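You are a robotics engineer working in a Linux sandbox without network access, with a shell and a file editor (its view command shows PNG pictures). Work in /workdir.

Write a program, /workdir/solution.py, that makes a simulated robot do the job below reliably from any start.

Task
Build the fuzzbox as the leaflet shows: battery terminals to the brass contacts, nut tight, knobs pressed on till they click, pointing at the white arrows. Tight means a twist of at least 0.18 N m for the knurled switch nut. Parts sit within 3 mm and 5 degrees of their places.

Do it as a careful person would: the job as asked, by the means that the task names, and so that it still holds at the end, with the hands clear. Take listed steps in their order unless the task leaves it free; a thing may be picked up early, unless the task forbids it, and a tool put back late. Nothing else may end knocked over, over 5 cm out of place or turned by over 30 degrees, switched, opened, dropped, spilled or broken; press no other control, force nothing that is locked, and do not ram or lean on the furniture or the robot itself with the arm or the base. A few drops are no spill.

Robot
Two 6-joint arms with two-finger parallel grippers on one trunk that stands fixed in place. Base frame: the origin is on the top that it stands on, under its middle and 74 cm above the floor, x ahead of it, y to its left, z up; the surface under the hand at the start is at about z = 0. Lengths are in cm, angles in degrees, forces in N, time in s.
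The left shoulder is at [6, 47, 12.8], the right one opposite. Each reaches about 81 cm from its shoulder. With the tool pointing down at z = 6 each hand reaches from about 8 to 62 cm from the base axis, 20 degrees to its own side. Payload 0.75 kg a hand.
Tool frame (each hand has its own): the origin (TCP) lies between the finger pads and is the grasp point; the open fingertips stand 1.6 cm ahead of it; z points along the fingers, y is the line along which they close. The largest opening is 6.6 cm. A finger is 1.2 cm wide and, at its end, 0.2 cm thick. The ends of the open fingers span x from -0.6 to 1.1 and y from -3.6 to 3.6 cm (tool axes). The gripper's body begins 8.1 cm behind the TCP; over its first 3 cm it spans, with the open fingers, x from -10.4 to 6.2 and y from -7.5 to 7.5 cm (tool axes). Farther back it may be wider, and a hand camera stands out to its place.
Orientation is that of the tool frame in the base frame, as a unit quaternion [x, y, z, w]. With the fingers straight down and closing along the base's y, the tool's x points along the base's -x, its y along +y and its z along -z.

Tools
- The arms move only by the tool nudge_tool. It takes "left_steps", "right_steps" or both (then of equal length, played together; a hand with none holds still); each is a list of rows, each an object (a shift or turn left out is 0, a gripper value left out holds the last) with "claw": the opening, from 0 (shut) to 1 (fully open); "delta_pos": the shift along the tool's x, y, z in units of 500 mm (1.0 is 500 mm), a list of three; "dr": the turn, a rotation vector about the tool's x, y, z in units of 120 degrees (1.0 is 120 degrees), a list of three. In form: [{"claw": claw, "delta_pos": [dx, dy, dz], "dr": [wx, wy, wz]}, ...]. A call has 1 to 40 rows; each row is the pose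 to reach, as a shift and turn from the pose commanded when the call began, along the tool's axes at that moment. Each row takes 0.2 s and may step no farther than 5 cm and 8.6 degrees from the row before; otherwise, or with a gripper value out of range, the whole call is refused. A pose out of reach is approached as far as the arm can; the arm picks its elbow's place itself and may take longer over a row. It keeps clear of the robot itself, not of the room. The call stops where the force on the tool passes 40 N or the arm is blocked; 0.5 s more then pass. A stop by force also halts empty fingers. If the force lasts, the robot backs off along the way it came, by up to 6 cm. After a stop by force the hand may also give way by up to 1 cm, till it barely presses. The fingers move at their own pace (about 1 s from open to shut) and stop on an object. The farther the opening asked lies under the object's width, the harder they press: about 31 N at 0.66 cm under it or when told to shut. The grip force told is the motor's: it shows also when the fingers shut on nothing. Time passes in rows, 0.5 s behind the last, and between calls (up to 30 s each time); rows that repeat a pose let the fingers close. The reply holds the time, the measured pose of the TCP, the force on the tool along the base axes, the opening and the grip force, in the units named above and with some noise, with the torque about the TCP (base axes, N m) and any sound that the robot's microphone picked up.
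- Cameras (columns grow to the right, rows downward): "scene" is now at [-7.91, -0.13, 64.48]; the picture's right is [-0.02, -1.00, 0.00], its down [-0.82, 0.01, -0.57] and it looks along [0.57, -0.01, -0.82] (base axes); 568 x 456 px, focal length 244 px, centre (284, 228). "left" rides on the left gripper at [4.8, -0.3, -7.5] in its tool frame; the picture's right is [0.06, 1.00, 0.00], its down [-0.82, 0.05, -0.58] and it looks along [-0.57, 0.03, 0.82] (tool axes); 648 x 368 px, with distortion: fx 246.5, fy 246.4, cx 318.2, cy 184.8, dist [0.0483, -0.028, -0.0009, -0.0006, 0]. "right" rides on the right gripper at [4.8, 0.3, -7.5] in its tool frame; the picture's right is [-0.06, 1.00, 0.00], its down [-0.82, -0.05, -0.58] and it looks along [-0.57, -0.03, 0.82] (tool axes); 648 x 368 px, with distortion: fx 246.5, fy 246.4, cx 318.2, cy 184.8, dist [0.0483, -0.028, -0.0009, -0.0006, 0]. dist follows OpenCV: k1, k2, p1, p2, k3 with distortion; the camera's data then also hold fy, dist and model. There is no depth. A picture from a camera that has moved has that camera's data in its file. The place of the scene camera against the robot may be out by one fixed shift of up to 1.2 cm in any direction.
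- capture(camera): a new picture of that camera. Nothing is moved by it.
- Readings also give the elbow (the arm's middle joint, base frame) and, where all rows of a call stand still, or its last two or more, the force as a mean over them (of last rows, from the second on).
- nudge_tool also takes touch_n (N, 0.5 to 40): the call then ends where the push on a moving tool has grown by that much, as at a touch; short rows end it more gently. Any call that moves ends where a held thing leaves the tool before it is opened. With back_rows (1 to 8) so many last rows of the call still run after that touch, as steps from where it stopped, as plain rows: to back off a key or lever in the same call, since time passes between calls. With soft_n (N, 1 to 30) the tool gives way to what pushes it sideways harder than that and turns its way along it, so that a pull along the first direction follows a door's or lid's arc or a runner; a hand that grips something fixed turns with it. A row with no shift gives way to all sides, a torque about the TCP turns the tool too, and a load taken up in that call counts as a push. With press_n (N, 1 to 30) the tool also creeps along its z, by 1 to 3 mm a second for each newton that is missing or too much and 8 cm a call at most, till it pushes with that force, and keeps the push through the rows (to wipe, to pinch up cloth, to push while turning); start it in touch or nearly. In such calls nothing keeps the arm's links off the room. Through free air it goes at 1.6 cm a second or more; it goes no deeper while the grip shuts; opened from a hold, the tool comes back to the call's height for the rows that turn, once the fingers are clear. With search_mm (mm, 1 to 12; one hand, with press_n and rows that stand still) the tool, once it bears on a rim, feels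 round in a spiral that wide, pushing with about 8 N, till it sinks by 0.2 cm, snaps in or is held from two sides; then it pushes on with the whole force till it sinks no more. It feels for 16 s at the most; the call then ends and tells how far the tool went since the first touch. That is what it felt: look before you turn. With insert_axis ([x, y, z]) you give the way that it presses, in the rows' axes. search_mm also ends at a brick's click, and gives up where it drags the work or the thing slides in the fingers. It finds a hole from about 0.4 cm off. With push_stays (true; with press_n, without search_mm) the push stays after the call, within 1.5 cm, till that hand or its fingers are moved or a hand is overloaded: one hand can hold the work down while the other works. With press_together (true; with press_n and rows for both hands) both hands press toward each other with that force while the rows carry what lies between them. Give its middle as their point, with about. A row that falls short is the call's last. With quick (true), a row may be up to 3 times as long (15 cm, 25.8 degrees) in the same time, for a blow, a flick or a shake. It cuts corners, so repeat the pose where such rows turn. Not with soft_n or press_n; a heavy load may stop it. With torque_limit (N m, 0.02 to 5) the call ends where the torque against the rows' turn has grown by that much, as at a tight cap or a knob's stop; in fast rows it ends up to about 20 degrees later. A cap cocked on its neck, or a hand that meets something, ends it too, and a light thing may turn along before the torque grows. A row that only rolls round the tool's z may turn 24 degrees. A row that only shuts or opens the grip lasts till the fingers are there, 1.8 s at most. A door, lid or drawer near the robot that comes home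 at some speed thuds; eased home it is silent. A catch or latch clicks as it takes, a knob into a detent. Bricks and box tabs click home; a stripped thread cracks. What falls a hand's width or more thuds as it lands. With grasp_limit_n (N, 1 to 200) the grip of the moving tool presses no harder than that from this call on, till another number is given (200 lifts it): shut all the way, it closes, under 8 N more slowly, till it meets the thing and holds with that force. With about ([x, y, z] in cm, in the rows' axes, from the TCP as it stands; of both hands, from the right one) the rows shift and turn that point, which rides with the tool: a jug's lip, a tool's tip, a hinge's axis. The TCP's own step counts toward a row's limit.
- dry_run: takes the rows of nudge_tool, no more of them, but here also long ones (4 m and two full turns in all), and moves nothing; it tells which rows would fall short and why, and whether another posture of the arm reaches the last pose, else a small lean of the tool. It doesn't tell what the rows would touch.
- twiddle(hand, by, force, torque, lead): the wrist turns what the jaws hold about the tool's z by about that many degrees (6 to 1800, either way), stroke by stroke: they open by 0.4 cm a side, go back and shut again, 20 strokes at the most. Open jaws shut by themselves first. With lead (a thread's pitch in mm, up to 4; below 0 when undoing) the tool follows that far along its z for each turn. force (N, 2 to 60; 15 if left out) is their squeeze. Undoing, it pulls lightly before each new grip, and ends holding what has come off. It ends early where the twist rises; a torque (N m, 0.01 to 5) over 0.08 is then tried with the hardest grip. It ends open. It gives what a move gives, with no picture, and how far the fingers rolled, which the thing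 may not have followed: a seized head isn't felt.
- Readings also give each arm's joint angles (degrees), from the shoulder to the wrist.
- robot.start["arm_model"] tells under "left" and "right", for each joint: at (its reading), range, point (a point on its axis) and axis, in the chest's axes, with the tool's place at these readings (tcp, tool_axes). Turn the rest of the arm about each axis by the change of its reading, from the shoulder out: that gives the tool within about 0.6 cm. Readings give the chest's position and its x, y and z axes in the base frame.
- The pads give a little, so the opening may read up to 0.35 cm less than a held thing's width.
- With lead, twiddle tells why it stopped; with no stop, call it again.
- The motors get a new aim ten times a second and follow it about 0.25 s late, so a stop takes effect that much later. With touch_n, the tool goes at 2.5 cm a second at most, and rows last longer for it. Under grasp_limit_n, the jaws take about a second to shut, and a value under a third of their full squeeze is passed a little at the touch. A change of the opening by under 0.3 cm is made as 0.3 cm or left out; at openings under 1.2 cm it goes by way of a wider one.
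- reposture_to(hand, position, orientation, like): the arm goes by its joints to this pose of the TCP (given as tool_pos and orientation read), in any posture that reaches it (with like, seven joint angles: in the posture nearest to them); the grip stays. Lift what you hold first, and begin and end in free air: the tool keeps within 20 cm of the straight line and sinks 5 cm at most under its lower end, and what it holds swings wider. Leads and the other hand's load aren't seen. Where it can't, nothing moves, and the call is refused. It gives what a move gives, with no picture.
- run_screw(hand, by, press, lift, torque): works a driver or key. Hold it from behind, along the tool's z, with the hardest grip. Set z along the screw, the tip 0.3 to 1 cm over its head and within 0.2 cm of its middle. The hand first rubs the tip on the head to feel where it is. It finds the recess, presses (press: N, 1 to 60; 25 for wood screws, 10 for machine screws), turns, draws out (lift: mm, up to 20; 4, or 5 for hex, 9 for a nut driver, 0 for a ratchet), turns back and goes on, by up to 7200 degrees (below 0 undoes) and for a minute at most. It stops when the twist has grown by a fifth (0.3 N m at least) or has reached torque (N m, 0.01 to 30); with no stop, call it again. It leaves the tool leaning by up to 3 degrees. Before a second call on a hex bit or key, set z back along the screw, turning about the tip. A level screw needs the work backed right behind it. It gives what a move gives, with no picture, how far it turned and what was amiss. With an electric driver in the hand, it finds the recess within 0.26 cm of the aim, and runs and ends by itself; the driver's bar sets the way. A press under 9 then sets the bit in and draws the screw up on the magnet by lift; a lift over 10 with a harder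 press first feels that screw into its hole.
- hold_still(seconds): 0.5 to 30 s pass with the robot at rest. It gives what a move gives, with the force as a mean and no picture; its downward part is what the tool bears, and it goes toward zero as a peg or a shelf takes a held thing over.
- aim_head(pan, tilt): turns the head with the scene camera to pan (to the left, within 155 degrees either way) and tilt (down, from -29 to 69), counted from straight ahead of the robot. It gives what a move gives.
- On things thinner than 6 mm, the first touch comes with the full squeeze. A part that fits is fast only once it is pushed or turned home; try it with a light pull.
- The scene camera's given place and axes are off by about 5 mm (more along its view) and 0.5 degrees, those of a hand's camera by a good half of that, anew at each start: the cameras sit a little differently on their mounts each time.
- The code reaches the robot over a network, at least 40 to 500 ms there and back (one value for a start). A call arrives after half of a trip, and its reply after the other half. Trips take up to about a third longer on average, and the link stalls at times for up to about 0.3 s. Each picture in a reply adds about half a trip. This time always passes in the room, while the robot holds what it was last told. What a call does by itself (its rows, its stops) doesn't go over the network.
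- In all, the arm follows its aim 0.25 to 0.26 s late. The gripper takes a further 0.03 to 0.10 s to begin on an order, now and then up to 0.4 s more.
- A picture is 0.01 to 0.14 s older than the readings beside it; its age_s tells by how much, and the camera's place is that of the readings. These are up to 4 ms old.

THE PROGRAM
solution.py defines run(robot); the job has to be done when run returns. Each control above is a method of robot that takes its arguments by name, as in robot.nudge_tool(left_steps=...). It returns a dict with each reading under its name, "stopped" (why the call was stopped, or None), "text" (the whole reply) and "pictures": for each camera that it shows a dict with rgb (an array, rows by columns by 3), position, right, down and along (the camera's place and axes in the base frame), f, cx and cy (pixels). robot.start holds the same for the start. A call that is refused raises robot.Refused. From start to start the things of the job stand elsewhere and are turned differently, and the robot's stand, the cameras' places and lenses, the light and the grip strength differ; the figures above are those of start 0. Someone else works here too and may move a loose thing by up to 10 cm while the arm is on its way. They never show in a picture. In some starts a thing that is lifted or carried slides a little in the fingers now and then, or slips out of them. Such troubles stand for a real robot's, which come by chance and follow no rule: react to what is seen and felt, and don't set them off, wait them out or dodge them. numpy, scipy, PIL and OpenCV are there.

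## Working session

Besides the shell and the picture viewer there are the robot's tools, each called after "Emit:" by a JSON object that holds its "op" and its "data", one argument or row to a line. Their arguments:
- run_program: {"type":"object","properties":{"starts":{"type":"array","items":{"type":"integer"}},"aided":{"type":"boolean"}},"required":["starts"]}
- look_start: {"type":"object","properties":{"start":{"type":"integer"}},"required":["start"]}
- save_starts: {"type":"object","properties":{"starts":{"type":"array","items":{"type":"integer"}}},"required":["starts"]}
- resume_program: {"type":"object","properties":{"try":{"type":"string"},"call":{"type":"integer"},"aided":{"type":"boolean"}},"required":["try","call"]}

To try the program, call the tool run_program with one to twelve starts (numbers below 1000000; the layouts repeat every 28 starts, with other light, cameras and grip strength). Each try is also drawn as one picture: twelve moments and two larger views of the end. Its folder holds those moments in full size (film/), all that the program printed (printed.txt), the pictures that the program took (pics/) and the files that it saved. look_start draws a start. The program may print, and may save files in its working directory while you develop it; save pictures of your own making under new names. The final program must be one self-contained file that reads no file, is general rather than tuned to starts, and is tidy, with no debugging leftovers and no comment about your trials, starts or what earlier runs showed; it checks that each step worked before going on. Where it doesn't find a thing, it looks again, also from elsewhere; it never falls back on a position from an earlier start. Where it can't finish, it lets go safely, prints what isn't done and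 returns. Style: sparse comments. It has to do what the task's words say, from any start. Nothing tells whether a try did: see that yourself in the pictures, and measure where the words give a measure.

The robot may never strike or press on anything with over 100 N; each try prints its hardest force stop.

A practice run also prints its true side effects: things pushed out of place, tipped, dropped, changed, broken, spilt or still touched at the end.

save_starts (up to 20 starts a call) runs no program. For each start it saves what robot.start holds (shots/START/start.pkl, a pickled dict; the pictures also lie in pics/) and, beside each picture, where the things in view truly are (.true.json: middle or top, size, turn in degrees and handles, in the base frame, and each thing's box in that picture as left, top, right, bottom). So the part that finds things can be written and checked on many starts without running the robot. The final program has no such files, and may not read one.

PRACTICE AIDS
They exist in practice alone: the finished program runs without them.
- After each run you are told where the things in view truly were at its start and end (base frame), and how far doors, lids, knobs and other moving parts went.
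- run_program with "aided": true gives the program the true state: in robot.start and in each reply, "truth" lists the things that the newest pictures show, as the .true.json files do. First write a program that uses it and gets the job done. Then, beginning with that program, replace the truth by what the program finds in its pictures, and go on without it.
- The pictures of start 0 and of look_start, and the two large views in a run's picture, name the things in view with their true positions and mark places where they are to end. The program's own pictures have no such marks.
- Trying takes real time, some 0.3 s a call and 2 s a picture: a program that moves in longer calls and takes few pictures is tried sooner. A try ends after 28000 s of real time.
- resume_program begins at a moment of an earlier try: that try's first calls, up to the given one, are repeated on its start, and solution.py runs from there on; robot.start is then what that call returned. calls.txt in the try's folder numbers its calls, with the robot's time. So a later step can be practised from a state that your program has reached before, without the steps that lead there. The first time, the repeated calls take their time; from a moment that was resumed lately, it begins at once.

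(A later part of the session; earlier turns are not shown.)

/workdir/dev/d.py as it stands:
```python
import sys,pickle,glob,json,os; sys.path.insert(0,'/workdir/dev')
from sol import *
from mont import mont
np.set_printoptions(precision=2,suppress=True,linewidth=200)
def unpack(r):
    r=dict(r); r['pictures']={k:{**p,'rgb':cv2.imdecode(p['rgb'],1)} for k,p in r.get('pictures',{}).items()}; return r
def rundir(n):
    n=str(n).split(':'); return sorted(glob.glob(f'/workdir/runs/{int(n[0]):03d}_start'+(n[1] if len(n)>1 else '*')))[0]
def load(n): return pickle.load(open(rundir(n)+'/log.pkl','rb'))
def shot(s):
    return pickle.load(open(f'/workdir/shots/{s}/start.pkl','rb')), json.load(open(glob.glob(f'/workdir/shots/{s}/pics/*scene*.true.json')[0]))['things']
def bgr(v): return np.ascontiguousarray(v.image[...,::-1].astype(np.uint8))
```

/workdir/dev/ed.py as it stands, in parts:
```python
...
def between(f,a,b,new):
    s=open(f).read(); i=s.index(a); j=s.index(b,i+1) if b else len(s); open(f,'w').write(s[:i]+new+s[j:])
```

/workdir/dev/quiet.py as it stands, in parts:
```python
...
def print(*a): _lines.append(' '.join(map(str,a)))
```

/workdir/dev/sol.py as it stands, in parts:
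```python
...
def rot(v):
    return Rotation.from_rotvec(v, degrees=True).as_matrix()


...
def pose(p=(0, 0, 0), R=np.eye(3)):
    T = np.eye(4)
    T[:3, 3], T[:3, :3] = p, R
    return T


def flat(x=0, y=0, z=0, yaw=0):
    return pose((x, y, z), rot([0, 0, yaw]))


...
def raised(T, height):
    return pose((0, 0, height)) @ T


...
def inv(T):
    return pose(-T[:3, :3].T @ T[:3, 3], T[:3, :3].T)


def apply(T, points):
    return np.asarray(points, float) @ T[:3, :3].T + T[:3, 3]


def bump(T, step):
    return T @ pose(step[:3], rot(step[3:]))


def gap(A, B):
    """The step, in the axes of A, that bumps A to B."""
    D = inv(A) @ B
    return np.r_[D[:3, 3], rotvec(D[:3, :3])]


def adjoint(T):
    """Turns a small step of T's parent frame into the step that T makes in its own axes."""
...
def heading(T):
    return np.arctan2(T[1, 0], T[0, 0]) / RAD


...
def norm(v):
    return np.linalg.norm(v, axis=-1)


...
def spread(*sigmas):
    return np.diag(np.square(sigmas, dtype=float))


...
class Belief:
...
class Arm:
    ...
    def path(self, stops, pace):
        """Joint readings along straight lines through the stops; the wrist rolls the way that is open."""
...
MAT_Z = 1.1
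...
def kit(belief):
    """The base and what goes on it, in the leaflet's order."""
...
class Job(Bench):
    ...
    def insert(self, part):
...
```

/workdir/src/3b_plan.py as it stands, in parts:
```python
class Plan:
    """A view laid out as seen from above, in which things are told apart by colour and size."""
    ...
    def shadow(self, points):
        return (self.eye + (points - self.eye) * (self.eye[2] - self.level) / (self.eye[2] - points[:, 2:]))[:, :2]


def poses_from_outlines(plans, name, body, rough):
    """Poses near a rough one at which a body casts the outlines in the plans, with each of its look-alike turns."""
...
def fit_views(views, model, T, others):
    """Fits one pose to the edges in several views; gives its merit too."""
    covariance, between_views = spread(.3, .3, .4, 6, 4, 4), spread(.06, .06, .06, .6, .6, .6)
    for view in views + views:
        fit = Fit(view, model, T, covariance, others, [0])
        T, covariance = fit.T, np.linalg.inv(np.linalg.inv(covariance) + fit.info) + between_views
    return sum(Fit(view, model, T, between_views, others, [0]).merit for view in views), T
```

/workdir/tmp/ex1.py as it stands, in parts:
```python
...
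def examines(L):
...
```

```bash
cd /workdir && cat dev/build.py && ls dev tmp | head -120 && cat tmp/ex1.py tmp/ex2.py && ls runs 2>/dev/null | head; ls
```

```text
import glob,sys
src=''.join(open(f).read() for f in sorted(glob.glob('/workdir/src/[0-9]*.py')))
open('/workdir/dev/sol.py','w').write(src)
tail=sys.argv[1:]; extra=''
if tail:
    resume=None
    if ':' in tail[-1]:
        n,st,name=tail.pop().split(':'); resume=glob.glob(f'/workdir/runs/{int(n):03d}_start{st}/cp_{name}.pkl')[0]
    extra=f'\nRESUME={resume!r}\n'+''.join('\n\n'+open(f'/workdir/dev/{t}.py').read() for t in ['rec','hooks','cp']+tail)
open('/workdir/solution.py','w').write(src.rstrip()+'\n'+extra)
compile(src+extra,'solution.py','exec')
dev:
ba.py
build.py
cp.py
d.py
dbg.py
drop.py
ed.py
f28.py
full.py
hooks.py
lib0.py
mont.py
multi.py
quiet.py
rec.py
refit.py
show.py
sol.py
sum.sh
vis.py
x1.py
x10.py
x11.py
x2.py
x3.py
x4.py
x5.py
x6.py
x7.py
x8.py
x9.py

tmp:
a.png
an1.py
b.png
b1.py
base_ba.pkl
c1.py
cal4.pkl
e1.py
e2.py
e3.py
e4.py
e5.py
e6.py
e7.py
e8.py
ex1.py
ex2.py
f1.py
g1.py
g2.py
g3.py
g4.py
g5.py
gaps.py
h1.py
j1.py
k1.py
k2.py
l1.py
l2.py
l3.py
masks4.pkl
n1.py
n2.py
p1.py
q1.py
q2.py
q3.py
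q4.py
q5.py
q6.py
q7.py
q8.py
r1.py
s1.py
s2.py
s3.py
s4.py
sl.py
src_run24
src_run25
src_run29
st.py
st2.py
v1.py
v2.py
v3.py
v4.py
z1.py
"""ex1.py run:start k... : the three views of the k-th examine, cropped"""
import sys; sys.path.insert(0,'/workdir/dev')
from d import *
def examines(L):
    out=[]
    for i,e in enumerate(L):
        if e.get('kind')=='examine0':
            vs=[]
            for k in range(i,len(L)):
                if L[k].get('kind')=='look':
                    v=View(list(unpack(L[k-1]['reply'])['pictures'].values())[0]); v.T=L[k]['cam']; v.hide_fingers(L[k]['hand'],L[k]['opening']); vs.append(v)
                    if len(vs)==3: break
            if len(vs)==3: out.append((e,vs))
    return out
if __name__=='__main__':
    E=examines(load(sys.argv[1])); ims=[]
    for k in map(int,sys.argv[2:]):
        e,vs=E[k]
        for v in vs:
            c=v.project(np.r_[e['rough'][:2,3],2.2]).astype(int); r=130 if e['part'] in('cover','circuit board') else 75
            im=cv2.copyMakeBorder(bgr(v),200,200,200,200,cv2.BORDER_CONSTANT)[c[1]+200-r:c[1]+200+r,c[0]+200-r:c[0]+200+r]
            im=cv2.resize(im,(260,260),interpolation=cv2.INTER_CUBIC); cv2.putText(im,str(k),(5,18),0,.6,(0,255,255),2); ims.append(im)
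    mont(ims,6)
import sys; sys.path.insert(0,'/workdir/tmp')
from ex1 import *
L=load(sys.argv[1]); E=examines(L); parts=kit(Belief()); ims=[]
for k in map(int,sys.argv[2:]):
    e,vs=E[k]; part=parts[e['idx']]; others=[(p.model,T) for p,T in zip(parts,e['all']) if T is not None and p is not part]
    rough=flat(*e['rough'][:2,3],2.2,heading(e['rough']))
    P=poses_from_outlines([Plan(v,2.2) for v in vs],part.name,part.model[0],rough)
    m,T=max((fit_views(vs,part.model,T,others) for T in P[:4]),key=lambda f:f[0]); print(k,P[0][:3,3],m,T[:3,3],part.corners(T)[:,2].min())
    for v in vs:
        ed=Edges(v,part.model,T,others); sh,cl=ed.measure(2.5); im=cv2.resize(bgr(v),None,fx=2,fy=2,interpolation=cv2.INTER_CUBIC)
        for p,h in zip(ed.uv,cl&(abs(sh)<1.2)): cv2.circle(im,tuple(np.round(((p+.5)*2-.5)*16).astype(int)),14,(0,255,0) if h else (255,0,255),-1,cv2.LINE_AA,4)
        ims.append(im[:360,400:900])
mont(ims,3)
003_start4
004_start4
005_start4
006_start4
007_start4
008_start3
009_start4
010_start4
011_start4
012_start4
dev
pics
runs
shots
solution.py
src
src_old_ctx3
start0
tmp
```

```bash
cd /workdir && cat dev/hooks.py dev/cp.py dev/f28.py dev/x11.py dev/quiet.py dev/drop.py dev/x10.py dev/rec.py dev/d.py dev/sum.sh; ls runs | tail -50; df -h /workdir | tail -1
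```

```text
np.set_printoptions(precision=2,suppress=True,linewidth=200)
def _debug(self, view, part, fit, good):
    rb=self.robot
    print(f"  [{rb.n}] {view.arm.side} {part.name} {'ok ' if good else 'BAD'} n={fit.count} sh={fit.share:.2f} su={fit.surprise:.1f} {gap(part.T,fit.T)}")
    uv=view.project(apply(fit.T,fit.edges.points)) if hasattr(fit,'edges') else np.zeros((0,2))
    rb.note(kind='fit',part=part.name,idx=self.parts.index(part),side=view.arm.side,good=good,uv=uv.astype(np.float32),found=getattr(fit,'found',[]),rel=inv(view.T)@fit.T,prior=inv(view.T)@part.T,info=fit.info,q=view.arm.q,way=view.arm.way,cam=view.T,hand=view.arm.T,opening=view.arm.opening,parent=getattr(part.parent,'side',getattr(part.parent,'name',None)),base=self.base.T,count=fit.count,share=fit.share,surprise=fit.surprise,all=[None if p.local is None else p.T for p in self.parts])
Bench.debug=_debug
Job.debug_miss=lambda self,part,miss: print('MISS',part.name,miss)
Job.stage=lambda self,name: checkpoint(self,name)
_J=[]
_move=Arm.move
def _mv(self,*stops,**k):
    q0,way0=self.q,self.way
    try: return _move(self,*stops,**k)
    finally:
        r=self.robot.last
        e=self.T[:3,3]-stops[-1][:3,3]; a=rotvec(self.T[:3,:3]@stops[-1][:3,:3].T); h=_J[-1].held_by(self) if _J else None
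        off=_J[-1].offset(h) if h else None
        print(f"[{self.robot.n}] t={r.get('clock',0):.1f} {self.side[0].upper()}{'t' if k.get('touching') else 's' if k.get('sinking') else ' '} {stops[-1][:3,3]} y{wrap(heading(stops[-1])-180):.0f} err {e} {a.round(1)} f {self.force} w {self.opening}",f"off {off}" if h and norm(off[:3])<4 else '',r.get('stopped') or '',r.get('heard') or '')
        self.robot.note(kind='move',side=self.side,q0=q0,q=self.q,way0=way0,way=self.way,aim=self.solve(self.sent,self.q),err=np.r_[e,a],clock=r.get('clock'),force=self.force,trim=self.trim.copy(),opts=k)
Arm.move=_mv
def _wrapm(cls,name,fmt):
    f=getattr(cls,name)
    def g(self,*a,**k):
        r=f(self,*a,**k); print(fmt(self,a,k,r)); return r
    setattr(cls,name,g)
_wrapm(Arm,'grip',lambda s,a,k,r:f"[{s.robot.n}] {s.side[0].upper()} grip {a[0]:.1f} -> {s.opening} f {s.force} {s.robot.last.get('stopped') or ''} {s.robot.last.get('heard') or ''}")
_wrapm(Arm,'roll',lambda s,a,k,r:f"[{s.robot.n}] {s.side[0].upper()} roll {a[0]:.0f} -> {s.wrist_roll(s.T):.0f} tw {s.twist} w {s.opening} z {s.T[2,3]:.2f} f {s.force} {r or ''} {s.robot.last.get('heard') or ''}")
_wrapm(Arm,'resync',lambda s,a,k,r:f"[{s.robot.n}] {s.side[0].upper()} RESYNC {s.T[:3,3]}")
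_wrapm(Job,'lower',lambda s,a,k,r:f"LOWER {a[0].name} {r} off {s.offset(a[0])}")
_wrapm(Job,'check_hold',lambda s,a,k,r:f"  hold {a[0].name} pad at {apply(inv(a[0].relative),PAD)-a[0].hold.point} up {a[0].relative[:3,2]}")
def checkpoint(j,name):
    rb=j.robot; j.robot=None
    for a in j.arms: a.robot=None
    d=dict(belief=j.belief.__dict__,job={k:v for k,v in j.__dict__.items() if isinstance(v,(np.ndarray,float,int,bool))},busy=getattr(j.busy,'side',None),
      arms=[{k:v for k,v in a.__dict__.items() if k not in('belief','robot','twin')} for a in j.arms],
      parts=[({k:v for k,v in p.__dict__.items() if k not in('belief','parent','model','holds','spare_holds','hold')},getattr(p.parent,'side',None if p.parent is None else 'base')) for p in j.parts],start=j._start,n=rb.n)
    _pk.dump(d,open(f'cp_{name}.pkl','wb')); j.robot=rb
    for a in j.arms: a.robot=rb
    print('CHECKPOINT',name,'call',rb.n,'base',j.base.T[:3,3],'%.1f'%heading(j.base.T))
def restore(robot,path):
    d=_pk.load(open(path,'rb')); now=robot.start; robot.start=d['start']; j=Job(robot); j._start=d['start']; robot.start=now
    j.belief.__dict__.update(d['belief']); j.__dict__.update(d['job']); w={'left':j.left,'right':j.right,'base':j.base,None:None}
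    for a,s in zip(j.arms,d['arms']): a.__dict__.update(s)
    for p,(l,pa) in zip(j.parts,d['parts']): p.__dict__.update(l); p.parent=w[pa]; p.hold=p.holds[0] if p.holds else None
    j.busy=w[d['busy']]; robot.n=d.get('n',28); _J.append(j); return j
def fresh(robot):
    j=Job(robot); j._start={**robot.start,'pictures':{k:{**p,'rgb':None} for k,p in robot.start['pictures'].items()}}; _J.append(j); return j
def short(r): return ' | '.join(l for l in r['text'].split('\n') if not l.startswith(('chest','head','left_elbow','right_elbow')))
FROM=28
import os as _os
_pfo=poses_from_outlines
def poses_from_outlines(plans,name,body,rough):
    t=_tm.process_time(); r=_pfo(plans,name,body,rough); print('OUTLINES',len(r),'%.1fs'%(_tm.process_time()-t),[(T[:3,3].round(1),T[2,:3].round(2)) for T in r[::4]]); return r
_fv=fit_views
def fit_views(*a):
    m,T=_fv(*a); print('   hyp %.0f'%m,T[:3,3],'%.0f'%heading(T),T[2,:3]); return m,T
_ex=Bench.examine
def _examine(s,part):
    s.robot.note(kind='examine0',part=part.name,idx=s.parts.index(part),rough=part.T,all=[None if p.local is None else p.T for p in s.parts])
    r=_ex(s,part); print('EXAMINE',part.name,r,part.T[:3,3],'yaw %.0f'%heading(part.T),'up',part.T[2,:3]); return r
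Bench.examine=_examine
_lk=Arm.look
def _look(s):
    v=_lk(s); s.robot.note(kind='look',cam=v.T,hand=s.T,opening=s.opening); return v
Arm.look=_look
_wrapm(Job,'plan_turn',lambda s,a,k,r:f"TURN {r[0].side} w{r[1].width} here tilt {180-tilt(a[0].T@r[2]):.0f} there tilt {180-tilt(r[3]@r[2]):.0f} goal {r[3][:3,3]} tilt {tilt(r[3]):.0f}")
def _finish(robot):
    robot.save(); open('dev.txt','w').write('\n'.join(_lines)+'\n'); _bi.print('; '.join(l[:42] for l in _lines if l.startswith(('trouble','Trace','TURN','DONE')))[:400])
def run(robot):
    robot=Rec(robot)
    try:
        s=int(_os.getcwd().split('start')[-1])
        j=restore(robot,f'/workdir/runs/{FROM:03d}_start{s}/cp_drop.pkl'); part=next(p for p in j.parts[1:] if not p.mounted); part.upset=True
        
        for _ in range(3):
            try: j.mount(part); print('DONE'); break
            except Trouble as t: print('trouble:',t); j.clear_hands()
    except Exception:
        import traceback; print(traceback.format_exc())
    finally: _finish(robot)
import builtins as _bi
_lines=[]
def print(*a): _lines.append(' '.join(map(str,a)))
import zlib as _z
DROPS=[]
_command=Arm.command
def _cmd(self,steps,opening=None,**k):
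    j=_J[-1]; part=j.held_by(self)
    if part is not None and DROPS and DROPS[0][0]==part.name and not k:
        name,frac=DROPS[0]; seat=(j.base.T@part.seat)[:3,3]; total=norm((part.origin[:3,3]-seat)[:2])
        ds=[norm(((bump(self.sent,s)@inv(self.settled())@part.T)[:3,3]-seat)[:2]) for s in steps]
        hit=[i for i,d in enumerate(ds) if d<frac*total+.5]
        if hit:
            DROPS.pop(0); i=hit[0]; steps=list(steps[:i+2])
            rows=[{"delta_pos":list(s[:3]/50),"dr":list(s[3:]/120)} for s in steps]; rows[max(0,i-1)]['claw']=min(1,(part.hold.width+.9)/6.6)
            rows+=[{k:v for k,v in rows[-1].items() if k!='claw'}]*2
            r=self.robot.nudge_tool(**{self.side+'_steps':rows}); self.sent=bump(self.sent,steps[-1]); self.read(r); print('DROP',name,frac,part.T[:3,3],r.get('heard'))
            _command(self,[np.zeros(6)]*6,0); self.adrift=True
            return 'injected: the held thing left the tool'
    return _command(self,steps,opening,**k)
Arm.command=_cmd
def _pick_drop(robot,table):
    key=tuple(robot.start['left_tool_pos']); import glob as _g,os as _os
    s=int(_os.getcwd().split('start')[-1]) if 'start' in _os.getcwd() else _z.crc32(repr(key).encode())
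    DROPS[:]=table[s%len(table)]; print('cwd',_os.getcwd(),'drops',DROPS)
TABLE=[[(n,f)] for f in (0,.15,.35,.6) for n in ('battery','circuit board','cover')]
def run(robot):
    robot=Rec(robot)
    try:
        j=fresh(robot); _pick_drop(robot,TABLE); name=DROPS[0][0]
        j.attempt(j.calibrate); j.survey()
        for part in j.battery,j.board,j.cover:
            if part.name!=name: j.attempt(j.mount,part); continue
            try: j.mount(part)
            except Trouble as t: print('trouble:',t); j.clear_hands()
            checkpoint(j,'drop'); j.overview()
            arm=j.nearer_arm(part.origin[:3,3]); j.look_at(arm,j.base.T[:3,3]+(0,4 if arm is j.left else -4,4),12,0)
            break
    except Exception:
        import traceback; print(traceback.format_exc())
    finally: robot.save(); open('dev.txt','w').write('\n'.join(_lines)+'\n'); _bi.print([l for l in _lines if l.startswith(('cwd','DROP','trouble','Trace'))])
import pickle as _pk, time as _tm
class Rec:
    """dev only: records every call"""
    def __init__(s, robot):
        s._r=robot; s.start=robot.start; s.Refused=robot.Refused; s.log=[dict(name='start',args={},reply=s._pack(robot.start))]; s.n=0
    def _pack(s,r):
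        r=dict(r); r['pictures']={k:{**p,'rgb':cv2.imencode('.png',p['rgb'])[1]} for k,p in r.get('pictures',{}).items()}
        return r
    def __getattr__(s,name):
        if name.startswith('_'): raise AttributeError(name)
        def call(**k):
            s.n+=1
            r=getattr(s._r,name)(**k); s.log.append(dict(name=name,args=k,reply=s._pack(r),n=s.n)); s.last=r; return r
        return call
    def note(s,**k): s.log.append(dict(name='note',n=s.n,**k))
    def save(s): _pk.dump(s.log,open('log.pkl','wb'))
import sys,pickle,glob,json,os; sys.path.insert(0,'/workdir/dev')
from sol import *
from mont import mont
np.set_printoptions(precision=2,suppress=True,linewidth=200)
def unpack(r):
    r=dict(r); r['pictures']={k:{**p,'rgb':cv2.imdecode(p['rgb'],1)} for k,p in r.get('pictures',{}).items()}; return r
def rundir(n):
    n=str(n).split(':'); return sorted(glob.glob(f'/workdir/runs/{int(n[0]):03d}_start'+(n[1] if len(n)>1 else '*')))[0]
def load(n): return pickle.load(open(rundir(n)+'/log.pkl','rb'))
def shot(s):
    return pickle.load(open(f'/workdir/shots/{s}/start.pkl','rb')), json.load(open(glob.glob(f'/workdir/shots/{s}/pics/*scene*.true.json')[0]))['things']
def bgr(v): return np.ascontiguousarray(v.image[...,::-1].astype(np.uint8))
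#!/bin/bash
# sum.sh RUN [start]
for d in $(ls -d /workdir/runs/$(printf %03d $1)_start${2:-*} | sort -V); do f=$d/dev.txt; [ -f $f ] || f=$d/printed.txt; echo "== $(basename $d)"; 
awk '/^\[[0-9]+\]/{n=$1} /^trouble/{printf "%s %s; ",n,substr($0,10,45)} /^LOWER/{if($0~/False/){i=index($0,"off ["); split(substr($0,i+5),a," "); printf "%s %s-miss@%s; ",n,$2,a[3]}} /^CHECKPOINT/{printf "%s:%s ",$2,$4} /^turned|^nut height|^MISS knob/{printf "%s; ",$0} END{print ""}' $f; done
024_start8
024_start9
025_start14
025_start15
025_start17
025_start18
025_start19
025_start20
025_start21
025_start22
025_start24
025_start26
025_start27
025_start3
026_start17
027_start17
028_start0
028_start1
028_start10
028_start11
028_start2
028_start3
028_start4
028_start5
028_start6
028_start7
028_start8
028_start9
029_start22
029_start23
029_start25
029_start28
029_start29
029_start30
029_start33
029_start35
029_start36
029_start38
029_start40
029_start44
030_start3
031_start6
032_start1
033_start5
034_start3
035_start1
036_start5
037_start3
038_start6
039_start5
/dev/vda        252G  5.4G   76G   7% /
```

```bash
cd /workdir && python3 dev/build.py && grep -E "OUTLINES|hyp|EXAMINE|TURN|trouble|DONE" runs/037_start3/dev.txt | cut -c1-170 | head -60; python3 tmp/ex1.py 37:3 0 1 2 3
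```

```text
OUTLINES 12 0.1s [(array([29.4,  7. ,  1.9]), array([-0.11,  0.95, -0.28])), (array([29.9,  7.2,  1.6]), array([-0.02,  0.75,  0.66])), (array([29.8,  7. ,  1.2]), array(
   hyp 5 [29.53  6.06  2.04] 89 [ 0.01  1.   -0.08]
   hyp -8 [31.56  6.    1.5 ] 89 [ 0.01 -0.91  0.41]
   hyp 5 [31.55  7.57  1.38] -90 [-0.02  0.89  0.46]
   hyp 5 [29.54  7.5   2.18] -88 [ 0.01 -0.99 -0.13]
   hyp 38 [30.18  7.12  1.62] 90 [0.01 0.55 0.84]
   hyp 71 [31.09  7.15  3.09] 90 [ 0.01 -0.54 -0.84]
   hyp 87 [31.08  7.51  3.1 ] -90 [-0.01  0.53 -0.85]
   hyp 103 [30.17  7.49  1.6 ] -88 [ 0.03 -0.51  0.86]
   hyp 24 [30.19  5.88  1.62] 89 [0.03 0.52 0.85]
   hyp 72 [31.09  7.15  3.08] 90 [ 0.01 -0.54 -0.84]
   hyp 80 [31.08  7.51  3.09] -90 [-0.01  0.53 -0.85]
   hyp 103 [30.18  7.49  1.59] -88 [ 0.03 -0.5   0.86]
EXAMINE battery True [30.18  7.46  1.54] yaw -88 up [ 0.04 -0.5   0.86]
TURN left w4.8 here tilt 22 there tilt 8 goal [38.   2.   1.1] tilt 0
OUTLINES 12 0.1s [(array([37.1,  1.5,  1.5]), array([-0.12,  0.97, -0.21])), (array([37. ,  1.8,  3.1]), array([ 0.2 ,  0.69, -0.7 ])), (array([36.9,  1.5,  2.2]), array(
   hyp 45 [37.28  0.29  2.36] 91 [ 0.04  0.85 -0.53]
   hyp 35 [38.73  0.36  1.45] 91 [ 0.04 -0.86  0.51]
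   hyp 59 [38.71  2.    1.52] -91 [0.05 0.85 0.52]
   hyp 95 [37.27  1.93  2.42] -90 [-0.   -0.85 -0.52]
   hyp 69 [37.27  1.53  2.44] 90 [ 0.02  0.85 -0.53]
   hyp 31 [38.73  1.56  1.52] 90 [ 0.02 -0.87  0.5 ]
   hyp 21 [38.39  1.91  1.36] -91 [0.08 0.55 0.83]
   hyp 93 [37.28  1.93  2.41] -90 [ 0.   -0.85 -0.53]
   hyp 11 [37.34  0.23  2.02] 91 [0.03 0.87 0.5 ]
   hyp 45 [38.78  1.62  3.08] 92 [-0.01 -0.86 -0.52]
   hyp 58 [38.77  2.11  3.  ] -89 [ 0.    0.84 -0.54]
   hyp 40 [37.27  2.03  1.98] -89 [ 0.01 -0.88  0.48]
EXAMINE battery True [37.28  1.9   2.39] yaw -90 up [-0.01 -0.85 -0.52]
TURN left w4.8 here tilt 2 there tilt 2 goal [34.25 14.    3.12] tilt 122
OUTLINES 12 0.2s [(array([34. , 13.1,  1.6]), array([-0.01,  0.69,  0.72])), (array([34.2, 13.1,  1.3]), array([-0.01,  0.57,  0.82])), (array([34. , 13.4,  1.8]), array(
   hyp -19 [34.2  13.47  1.25] 92 [-0.04  0.87  0.48]
   hyp 33 [35.72 13.54  2.86] 92 [-0.02 -0.85 -0.53]
   hyp 52 [35.29 13.92  2.18] -90 [ 0.02  0.72 -0.69]
   hyp 9 [34.31 13.98  1.67] -88 [ 0.02 -0.83  0.56]
   hyp -31 [34.45 12.56  0.38] 91 [0.01 0.71 0.71]
   hyp 30 [35.72 13.53  2.83] 92 [-0.01 -0.85 -0.53]
   hyp 122 [34.94 13.98  2.84] -89 [-0.02  0.07 -1.  ]
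   hyp 9 [34.57 13.87  0.77] -86 [ 0.02 -0.45  0.89]
   hyp 18 [34.2  13.48  2.31] 91 [ 0.03  0.84 -0.54]
   hyp 10 [35.97 13.64  1.39] 91 [ 0.   -0.97  0.23]
   hyp 43 [35.97 14.1   1.33] -89 [-0.    0.97  0.25]
   hyp 40 [34.29 13.98  1.89] -88 [-0.02 -0.96 -0.27]
EXAMINE battery True [34.92 13.97  2.92] yaw -89 up [-0.07  0.04 -1.  ]
TURN left w4.8 here tilt 42 there tilt 32 goal [29.85 20.    2.78] tilt 104
OUTLINES 12 0.2s [(array([30.5, 20.4,  2.2]), array([ 0.17,  0.99, -0.03])), (array([28.5, 19.6,  1.9]), array([0.26, 0.89, 0.37])), (array([28.3, 19.6,  2.3]), array([ 0
   hyp 127 [30.26 19.95  2.18] -89 [-0.02  1.   -0.  ]
   hyp 151 [28.52 19.99  2.2 ] -89 [-0.01 -1.    0.01]
   hyp 124 [28.53 19.56  2.16] 91 [0.02 1.   0.01]
   hyp 119 [30.27 19.58  2.16] 91 [ 0.   -1.   -0.01]
   hyp -23 [28.56 19.67  2.23] 100 [0.19 0.92 0.35]
   hyp 118 [30.27 19.57  2.16] 91 [ 0.   -1.   -0.01]
   hyp 126 [30.26 19.94  2.18] -89 [-0.02  1.   -0.01]
   hyp 151 [28.53 19.99  2.2 ] -89 [-0.01 -1.    0.01]
   hyp 125 [28.53 19.56  2.16] 91 [0.01 1.   0.  ]
   hyp 119 [30.27 19.57  2.16] 91 [ 0.   -1.   -0.01]
   hyp 49 [29.95 20.2   2.07] -89 [-0.01  0.97  0.25]
   hyp 152 [28.52 19.98  2.2 ] -89 [-0.01 -1.    0.01]
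EXAMINE battery True [28.53 19.9   2.13] yaw -89 up [-0.02 -1.    0.  ]
TURN left w4.8 here tilt 34 there tilt 41 goal [37.77 20.    1.44] tilt 15
```

View /workdir/tmp/a.png

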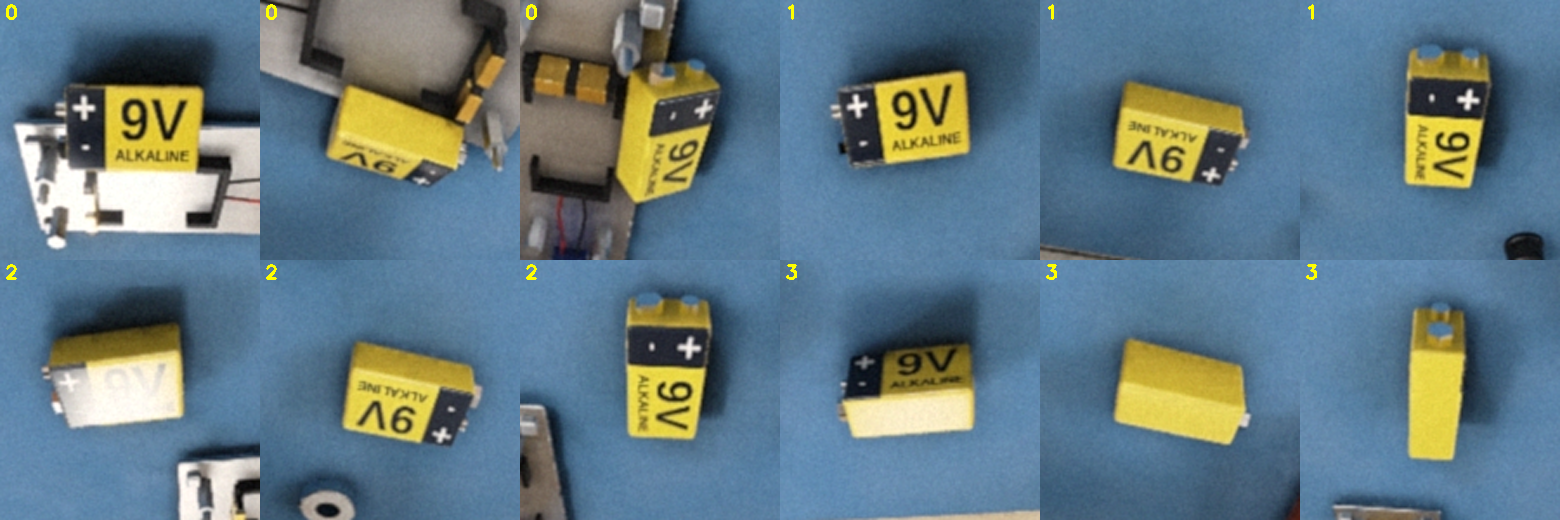

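```bash
cd /workdir && grep -vE "hyp|OUTLINES" runs/039_start5/dev.txt | grep -E -A14 "^TURN" | cut -c1-190 | head -64
```

```text
TURN left w0.2 here tilt 2 there tilt 76 goal [30.43 23.82  4.74] tilt 104
[112] t=204.3 L  [7.09 5.34 6.55] y-85 err [-0.11 -0.14 -0.2 ] [ 0.3 -0.  -0. ] f [ 0.9  5.9 -1.1] w 2.0   
  [113] left cover ok  n=60 sh=0.98 su=2.5 [-0.09  0.13 -0.06  0.07  1.38  0.11]
[114] t=205.9 Ls [7.19 5.28 4.19] y-85 err [-0.12  0.02 -0.06] [-0.2 -0.1 -0.1] f [ 0.  -2.2  1.7] w 2.0   
[115] t=207.1 Ls [7.22 5.28 3.09] y-85 err [-0.05 -0.02 -0.04] [-0.1 -0.1 -0.3] f [-0.4 -1.   2.7] w 2.0   
  [116] left cover ok  n=53 sh=1.00 su=2.4 [-0.12  0.05 -0.15  0.43  0.46 -0.11]
[117] L grip 0.0 -> 0.23 f [ 0.4  1.7 -0.2]  
[118] t=210.6 L  [7.2  5.39 4.89] y-85 err [ 0.03  0.14 -0.33] [ 0.6 -0.1  0.1] f [-0.4 -0.3 -5.1] w 0.23   
  [119] left cover ok  n=44 sh=1.00 su=0.9 [-0.05  0.01 -0.15 -0.19 -0.25  0.13]
  hold cover pad at [ 0.14 -0.01  0.34] up [ 0.   -0.01  1.  ]
[121] t=217.0 L  [29.82 23.26  9.94] y-60 err [ 0.32 -0.09  0.17] [-0.5 -0.7 -0.1] f [1.2 0.1 1.4] w 0.23   
[122] t=218.2 Ls [29.82 23.26  8.04] y-60 err [ 0.29 -0.13  0.1 ] [-0.6 -0.4  0.1] f [2.2 0.2 0.8] w 0.23   
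[123] t=219.3 Lt [29.82 23.26  7.44] y-60 err [ 0.3  -0.19  0.44] [-0.5 -0.2  0.3] f [ 4.3 -2.8  4.5] w 0.23   
[124] L grip 2.0 -> 2.03 f [-3.4  0.4 -1.5]  
[125] t=222.1 L  [34.35 25.39  9.07] y-60 err [0.27 0.03 0.22] [-0.2 -0.3 -0.1] f [-5.5  0.2  0.1] w 2.06   
--
TURN left w0.2 here tilt 7 there tilt 76 goal [27.43 17.82  4.74] tilt 104
[137] t=266.2 L  [30.98 20.74  7.21] y151 err [-0.1   0.02  0.12] [-0.1  0.1  0.2] f [ 0.9 -0.6  2.5] w 1.97   
  [138] left cover ok  n=95 sh=0.77 su=2.2 [ 0.05  0.2   0.04 -0.75  0.95 -0.13]
[139] t=268.0 Ls [31.16 21.02  4.8 ] y151 err [-0.01  0.09 -0.01] [-0.1 -0.2 -0. ] f [-0.2 -1.3  1.8] w 1.97   
[140] t=269.1 Ls [31.23 21.14  3.71] y151 err [ 0.04 -0.03 -0.08] [-0.1 -0.  -0.3] f [ 0.  -1.5  2.1] w 1.97   
  [141] left cover ok  n=93 sh=0.80 su=1.6 [ 0.02  0.06 -0.05 -0.48  0.19  0.13]
[142] L grip 0.0 -> 0.23 f [ 0.1  0.2 -0.3]  
[143] t=272.6 L  [31.2  21.06  5.54] y151 err [ 0.07 -0.09 -0.33] [0.7 0.4 0.3] f [-0.9 -0.3 -4.8] w 0.23   
  [144] left cover ok  n=55 sh=0.65 su=1.5 [ 0.   -0.09 -0.1  -0.46  0.44 -0.2 ]
  hold cover pad at [-0.08  0.07  0.18] up [-0.01 -0.02  1.  ]
[148] t=290.2 L  [26.74 17.74  9.87] y121 err [ 0.28 -0.16  0.22] [-0.2 -0.2  0. ] f [ 2.2 -0.1  0.6] w 0.23   
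[149] t=291.4 Ls [26.74 17.74  7.97] y121 err [ 0.22 -0.17  1.06] [-2.7 -0.8 -0.6] f [-0.1  3.6 12.3] w 0.32   
[150] t=292.6 Lt [26.74 17.74  7.37] y121 err [ 0.18 -0.17  1.42] [-2.6 -0.5 -0.5] f [-1.9  6.2 22.7] w 0.38   
[151] L grip 2.0 -> 1.97 f [-0.7  0.4 -2. ]  
[152] t=295.4 L  [31.51 19.26  9.37] y120 err [ 0.18 -0.14 -0.24] [ 0.1 -0.1  0. ] f [-5.7  1.6  1.3] w 1.97   
--
TURN left w3.4 here tilt 11 there tilt 60 goal [37.58 26.74  2.55] tilt 30
[165] t=340.0 L  [27.66 17.55 12.35] y-59 err [-0.11  0.25 -0.39] [ 0.5  0.4 -0.3] f [-0.9  2.6  1.3] w 4.7   
  [166] left cover ok  n=164 sh=0.99 su=0.6 [-0.04 -0.04  0.01  0.19 -0.02 -0.08]
[167] t=341.7 Ls [27.61 17.53  9.92] y-59 err [ 0.02  0.1  -0.14] [ 0.3 -0.3 -0.1] f [ 1. -1.  3.] w 4.7   
[168] t=342.8 Ls [27.6  17.53  8.82] y-59 err [ 0.03 -0.01  0.09] [-0.  -0.2  0.1] f [ 0.3 -0.9  2.5] w 4.7   
  [169] left cover ok  n=170 sh=0.97 su=1.7 [ 0.09 -0.06 -0.   -0.1   0.02  0.4 ]
[170] L grip 0.0 -> 3.25 f [ 1.1 -0.9 -1. ]  
[171] t=346.5 L  [27.6  17.62 10.88] y-59 err [ 0.03  0.28 -0.39] [0.4 0.2 0.1] f [-1.  -0.3 -5.1] w 3.25   
  [172] left cover ok  n=128 sh=0.93 su=0.5 [ 0.06  0.01 -0.02 -0.06 -0.02  0.05]
  hold cover pad at [-0.09  0.13  0.02] up [ 0.   -1.   -0.01]
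[174] t=354.2 L  [36.74 28.68  8.26] y30 err [-0.03  0.04  0.03] [-0.4  0.1 -0. ] f [1.4 0.3 0.6] w 3.25   
[175] t=355.3 Ls [36.74 28.68  6.36] y30 err [-0.02 -0.01  0.04] [-0.2 -0.  -0.1] f [ 1.  -0.5  1.4] w 3.25   
[176] t=356.5 Lt [36.74 28.68  5.76] y30 err [ 0.01 -0.15  0.06] [-0.4 -0.1  0. ] f [0.9 0.4 0.5] w 3.25   
[177] L grip 4.7 -> 4.76 f [ 0.4  1.  -1.1]  
[178] t=359.2 L  [34.6  32.22  8.36] y30 err [ 0.02 -0.08  0.36] [-0.2 -0.3  0.3] f [ 5.3 -0.9 -2.6] w 4.73   
--
TURN left w0.2 here tilt 3 there tilt 76 goal [28.18 27.57  4.74] tilt 104
[189] t=395.8 L  [36.93 28.    7.4 ] y30 err [ 0.01 -0.16 -0.08] [-0.2 -0.2  0.1] f [ 0.8 -0.1  1.7] w 2.03   
  [190] left cover ok  n=112 sh=0.89 su=3.3 [ 0.11 -0.13 -0.25 -1.01 -0.4  -0.47]
[191] t=397.4 Ls [36.96 28.04  5.09] y30 err [-0.   -0.05  0.05] [-0.1  0.2 -0. ] f [ 0.9 -0.8  1.9] w 2.03   
[192] t=398.6 Ls [36.99 27.99  3.99] y30 err [-0.09  0.    0.07] [-0.2  0.1 -0.2] f [ 0.9 -0.2  0.7] w 2.03   
  [193] left cover ok  n=94 sh=0.82 su=2.5 [ 0.05  0.02 -0.17 -0.62 -0.22 -0.05]
[194] L grip 0.0 -> 0.23 f [ 2.3 -0.8 -1.4]  
[195] t=402.3 L  [36.85 27.97  5.93] y30 err [-0.11  0.27 -0.31] [ 0.5  0.2 -0.2] f [-0.7  0.2 -4.4] w 0.23   
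  [196] left cover ok  n=52 sh=0.57 su=2.8 [ 0.09  0.06 -0.25 -0.44  0.6  -2.05]
  hold cover pad at [-0.12 -0.07  0.27] up [-0.01 -0.01  1.  ]
[198] t=409.0 L  [28.75 28.12  9.97] y-30 err [ 0.24 -0.29  0.12] [-0.6 -0.5 -0. ] f [-1.   3.5 -0.9] w 0.23   
[199] t=410.2 Ls [28.75 28.12  8.07] y-30 err [ 0.06 -0.26 -0.05] [-0.6 -0.5  0.1] f [ 0.6 -1.6  0.6] w 0.23   
[200] t=411.4 Lt [28.75 28.12  7.47] y-30 err [ 0.02 -0.12  0.21] [-0.8 -0.7  0.1] f [-3.3 -0.9  6.6] w 0.23   
[201] L grip 2.0 -> 2.03 f [-1.   1.8 -0.4]  
[202] t=414.4 L  [25.84 24.2   8.7 ] y-30 err [-0.05 -0.14  0.  ] [-0.  -0.1 -0.2] f [-0.2  5.   0.5] w 2.06   
--
```

```bash
cd /workdir && grep -E "hyp|EXAMINE" runs/039_start5/dev.txt | cut -c1-100 | sed -n 27,39p; python3 tmp/ex1.py 39:5 2 3
```

```text
   hyp 313 [29.19 18.13  5.54] -59 [0.21 0.98 0.01]
   hyp 265 [26.37 16.3   5.56] -59 [ 0.2  -0.98 -0.01]
   hyp 270 [26.36 16.35  5.55] 121 [-0.2   0.98 -0.  ]
   hyp 267 [29.29 18.02  5.53] 121 [-0.19 -0.98  0.  ]
   hyp 267 [26.4  16.34  5.51] 121 [-0.2   0.98  0.01]
   hyp 269 [29.29 18.02  5.53] 121 [-0.19 -0.98  0.  ]
   hyp 310 [29.19 18.13  5.54] -59 [0.21 0.98 0.01]
   hyp 1 [26.69 16.42  5.13] -59 [ 0.23 -0.96  0.13]
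   hyp -32 [28.37 16.54  8.06] -59 [ 0.21 -0.05 -0.98]
   hyp -135 [27.93 15.64  4.45] -59 [ 0.18 -0.12  0.98]
   hyp -127 [27.89 15.74  4.22] 119 [-0.14  0.21  0.97]
   hyp -27 [28.4  16.51  8.05] 121 [-0.21  0.05 -0.98]
EXAMINE cover True [29.21 18.09  5.52] yaw -59 up [0.2  0.98 0.01]
```

View /workdir/tmp/a.png

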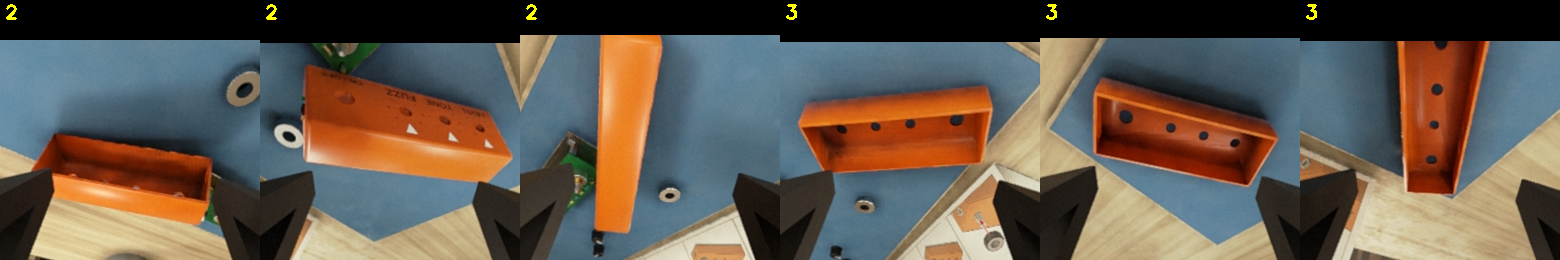

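```bash
cd /workdir && cat dev/ed.py && cat > tmp/e9.py <<'EOF'
import sys; sys.path.insert(0,'/workdir/dev')
from ed import *
between(P,'def poses_from_outlines','def fit_views','''def poses_from_outlines(plans, part, rough, ground):
    """Poses, each with its covariance, at which a part casts the outlines in the plans: lying on a face, or propped up."""
    corners = np.vstack([part.model[0].low, part.model[0].high])
    middle = corners.mean(0)
    extents = [plan.extents(part.name, rough[:2, 3], norm(corners - middle).max() + 1.5) for plan in plans]
    if sum(len(reach) for _, reach in extents) < 20:
        return []

    def misses(step, place, turn, free):
        points = apply(bump(place, free * step) @ turn, corners - middle)
        beyond = np.concatenate([(plan.shadow(points) @ directions.T).max(0) - reach
                                 for plan, (directions, reach) in zip(plans, extents)])
        return np.r_[np.where(beyond > 0, .3 * np.tanh(beyond / .3), beyond), step / 300]

    def distinct(rolls, free):
        found, poses = [], []
        for yaw, turn in product((0, 60, 120), [pose(R=rot([roll, 0, 0])) for roll in rolls]):
            place = flat(*rough[:2, 3], ground - apply(turn, corners - middle)[:, 2].min(), heading(rough) + yaw)
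            best = least_squares(misses, np.zeros(6), args=(place, turn, free), loss="soft_l1", f_scale=.2, x_scale=[1] * 3 + [20] * 3)
            found.append((best.cost, bump(place, free * best.x) @ turn))
        for _, T in sorted(found, key=lambda pair: pair[0]):
            if all(norm(gap(other, T)[3:]) > 10 for other in poses):
                poses += [T @ pose(R=rot(turn)) for turn in np.vstack([np.zeros(3), 180 * np.eye(3)])]
        return [T @ pose(-middle) for T in poses]

    lying = [grounded(part, T, ground) for roll in (0, 90) for T in distinct([roll], np.array([1, 1, 0, 0, 0, 1]))[:4]]
    return ([(T, adjoint(T) @ adjoint(inv(pose(apply(T, middle)))) @ spread(.4, .4, .05, .3, .3, 4)
              @ (adjoint(T) @ adjoint(inv(pose(apply(T, middle))))).T) for T in lying]
            + [(T, spread(.3, .3, .4, 6, 4, 4)) for T in distinct([10, 55, 100, 145], np.ones(6))[:12]])


def grounded(part, T, ground):
    return raised(T, ground - part.corners(T)[:, 2].min())


''')
between(P,'def fit_views','    for view in views + views','''def fit_views(views, model, T, covariance, others):
    """Fits one pose to the edges in several views; gives its merit too."""
    between_views = spread(.06, .06, .06, .6, .6, .6)
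''')
EOF
python3 tmp/e9.py; tail -8 src/3b_plan.py
cat > tmp/ex3.py <<'EOF'
import sys,time; sys.path.insert(0,'/workdir/tmp')
from ex1 import *
parts=kit(Belief())
for r in sys.argv[1:]:
  try: E=examines(load(r))
  except Exception as x: print(r,x); continue
  for k,(e,vs) in enumerate(E):
    part=parts[e['idx']]; others=[(p.model,T) for p,T in zip(parts,e['all']) if T is not None and p is not part]
    rough=flat(*e['rough'][:2,3],2.2,heading(e['rough'])); t=time.time(); g=MAT_Z if rough[0,3]>13 else 0
    P=poses_from_outlines([Plan(v,2.2) for v in vs],part,rough,g)
    if not P: print(r,k,'none'); continue
    F=[fit_views(vs,part.model,T,C,others) for T,C in P]
    f=lambda i:'%3.0f up%s low %.1f'%(F[i][0],F[i][1][2,:3].round(1),part.corners(F[i][1])[:,2].min()-g)
    a=sorted(range(8),key=lambda i:-F[i][0]); b=sorted(range(8,len(F)),key=lambda i:-F[i][0])
    print(r,k,part.name[:3],'%.0fs'%(time.time()-t),'LY',f(a[0]),'2nd %.0f'%F[a[1]][0],'| FREE',f(b[0]))
EOF
python3 dev/build.py; python3 tmp/ex3.py 37:3 38:6 39:5 35:1 36:5 34:3
```

```text
A,J,S,B,V,P,M='src/5_arm.py','src/6_job.py','src/7_steps.py','src/4_belief.py','src/3_vision.py','src/3b_plan.py','src/2_models.py'
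def sub(f,a,b,n=1):
    s=open(f).read(); assert s.count(a)>=1,(f,a); assert n==0 or s.count(a)==n,(f,a,s.count(a)); open(f,'w').write(s.replace(a,b))
def between(f,a,b,new):
    s=open(f).read(); i=s.index(a); j=s.index(b,i+1) if b else len(s); open(f,'w').write(s[:i]+new+s[j:])

def fit_views(views, model, T, covariance, others):
    """Fits one pose to the edges in several views; gives its merit too."""
    between_views = spread(.06, .06, .06, .6, .6, .6)
    for view in views + views:
        fit = Fit(view, model, T, covariance, others, [0])
        T, covariance = fit.T, np.linalg.inv(np.linalg.inv(covariance) + fit.info) + between_views
    return sum(Fit(view, model, T, between_views, others, [0]).merit for view in views), T
Still running in the background as job /tmp/bash_jobs.1000/8b5b2a4207a9 (pid 8828).
```

```bash
cat /tmp/bash_jobs.1000/8b5b2a4207a9/stdout | tail -32; cat /tmp/bash_jobs.1000/8b5b2a4207a9/stderr | tail; top -bn1 | head -12; free -m
```

```text
A,J,S,B,V,P,M='src/5_arm.py','src/6_job.py','src/7_steps.py','src/4_belief.py','src/3_vision.py','src/3b_plan.py','src/2_models.py'
def sub(f,a,b,n=1):
    s=open(f).read(); assert s.count(a)>=1,(f,a); assert n==0 or s.count(a)==n,(f,a,s.count(a)); open(f,'w').write(s.replace(a,b))
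def between(f,a,b,new):
    s=open(f).read(); i=s.index(a); j=s.index(b,i+1) if b else len(s); open(f,'w').write(s[:i]+new+s[j:])

def fit_views(views, model, T, covariance, others):
    """Fits one pose to the edges in several views; gives its merit too."""
    between_views = spread(.06, .06, .06, .6, .6, .6)
    for view in views + views:
        fit = Fit(view, model, T, covariance, others, [0])
        T, covariance = fit.T, np.linalg.inv(np.linalg.inv(covariance) + fit.info) + between_views
    return sum(Fit(view, model, T, between_views, others, [0]).merit for view in views), T
top - 02:34:04 up  8:56,  0 users,  load average: 1.00, 0.90, 0.54
Tasks: 82 total, 2 running, 80 sleep, 0 d-sleep, 0 stopped, 0 zombie
%Cpu(s): 50.0 us,  2.4 sy,  0.0 ni, 45.2 id,  0.0 wa,  0.0 hi,  0.0 si,  2.4 st 
MiB Mem :   3984.7 total,   2898.5 free,    917.8 used,    406.7 buff/cache     
MiB Swap:      0.0 total,      0.0 free,      0.0 used.   3066.9 avail Mem 

  PID USER      PR  NI    VIRT    RES    SHR S  %CPU  %MEM     TIME+ COMMAND
 8836 agent     20   0 1088200 621928  57464 R  99.2  15.2   9:44.34 python3.13
    1 root      10 -10   66660  14656  10128 S   0.0   0.4   1:55.81 process_a+
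    2 root      20   0       0      0      0 S   0.0   0.0   0:00.00 kthreadd
    3 root      20   0       0      0      0 S   0.0   0.0   0:00.00 pool_work+
    4 root       0 -20       0      0      0 I   0.0   0.0   0:00.00 kworker/R+
               total        used        free      shared  buff/cache   available
Mem:            3984         917        2898          13         406        3066
Swap:              0           0           0
```

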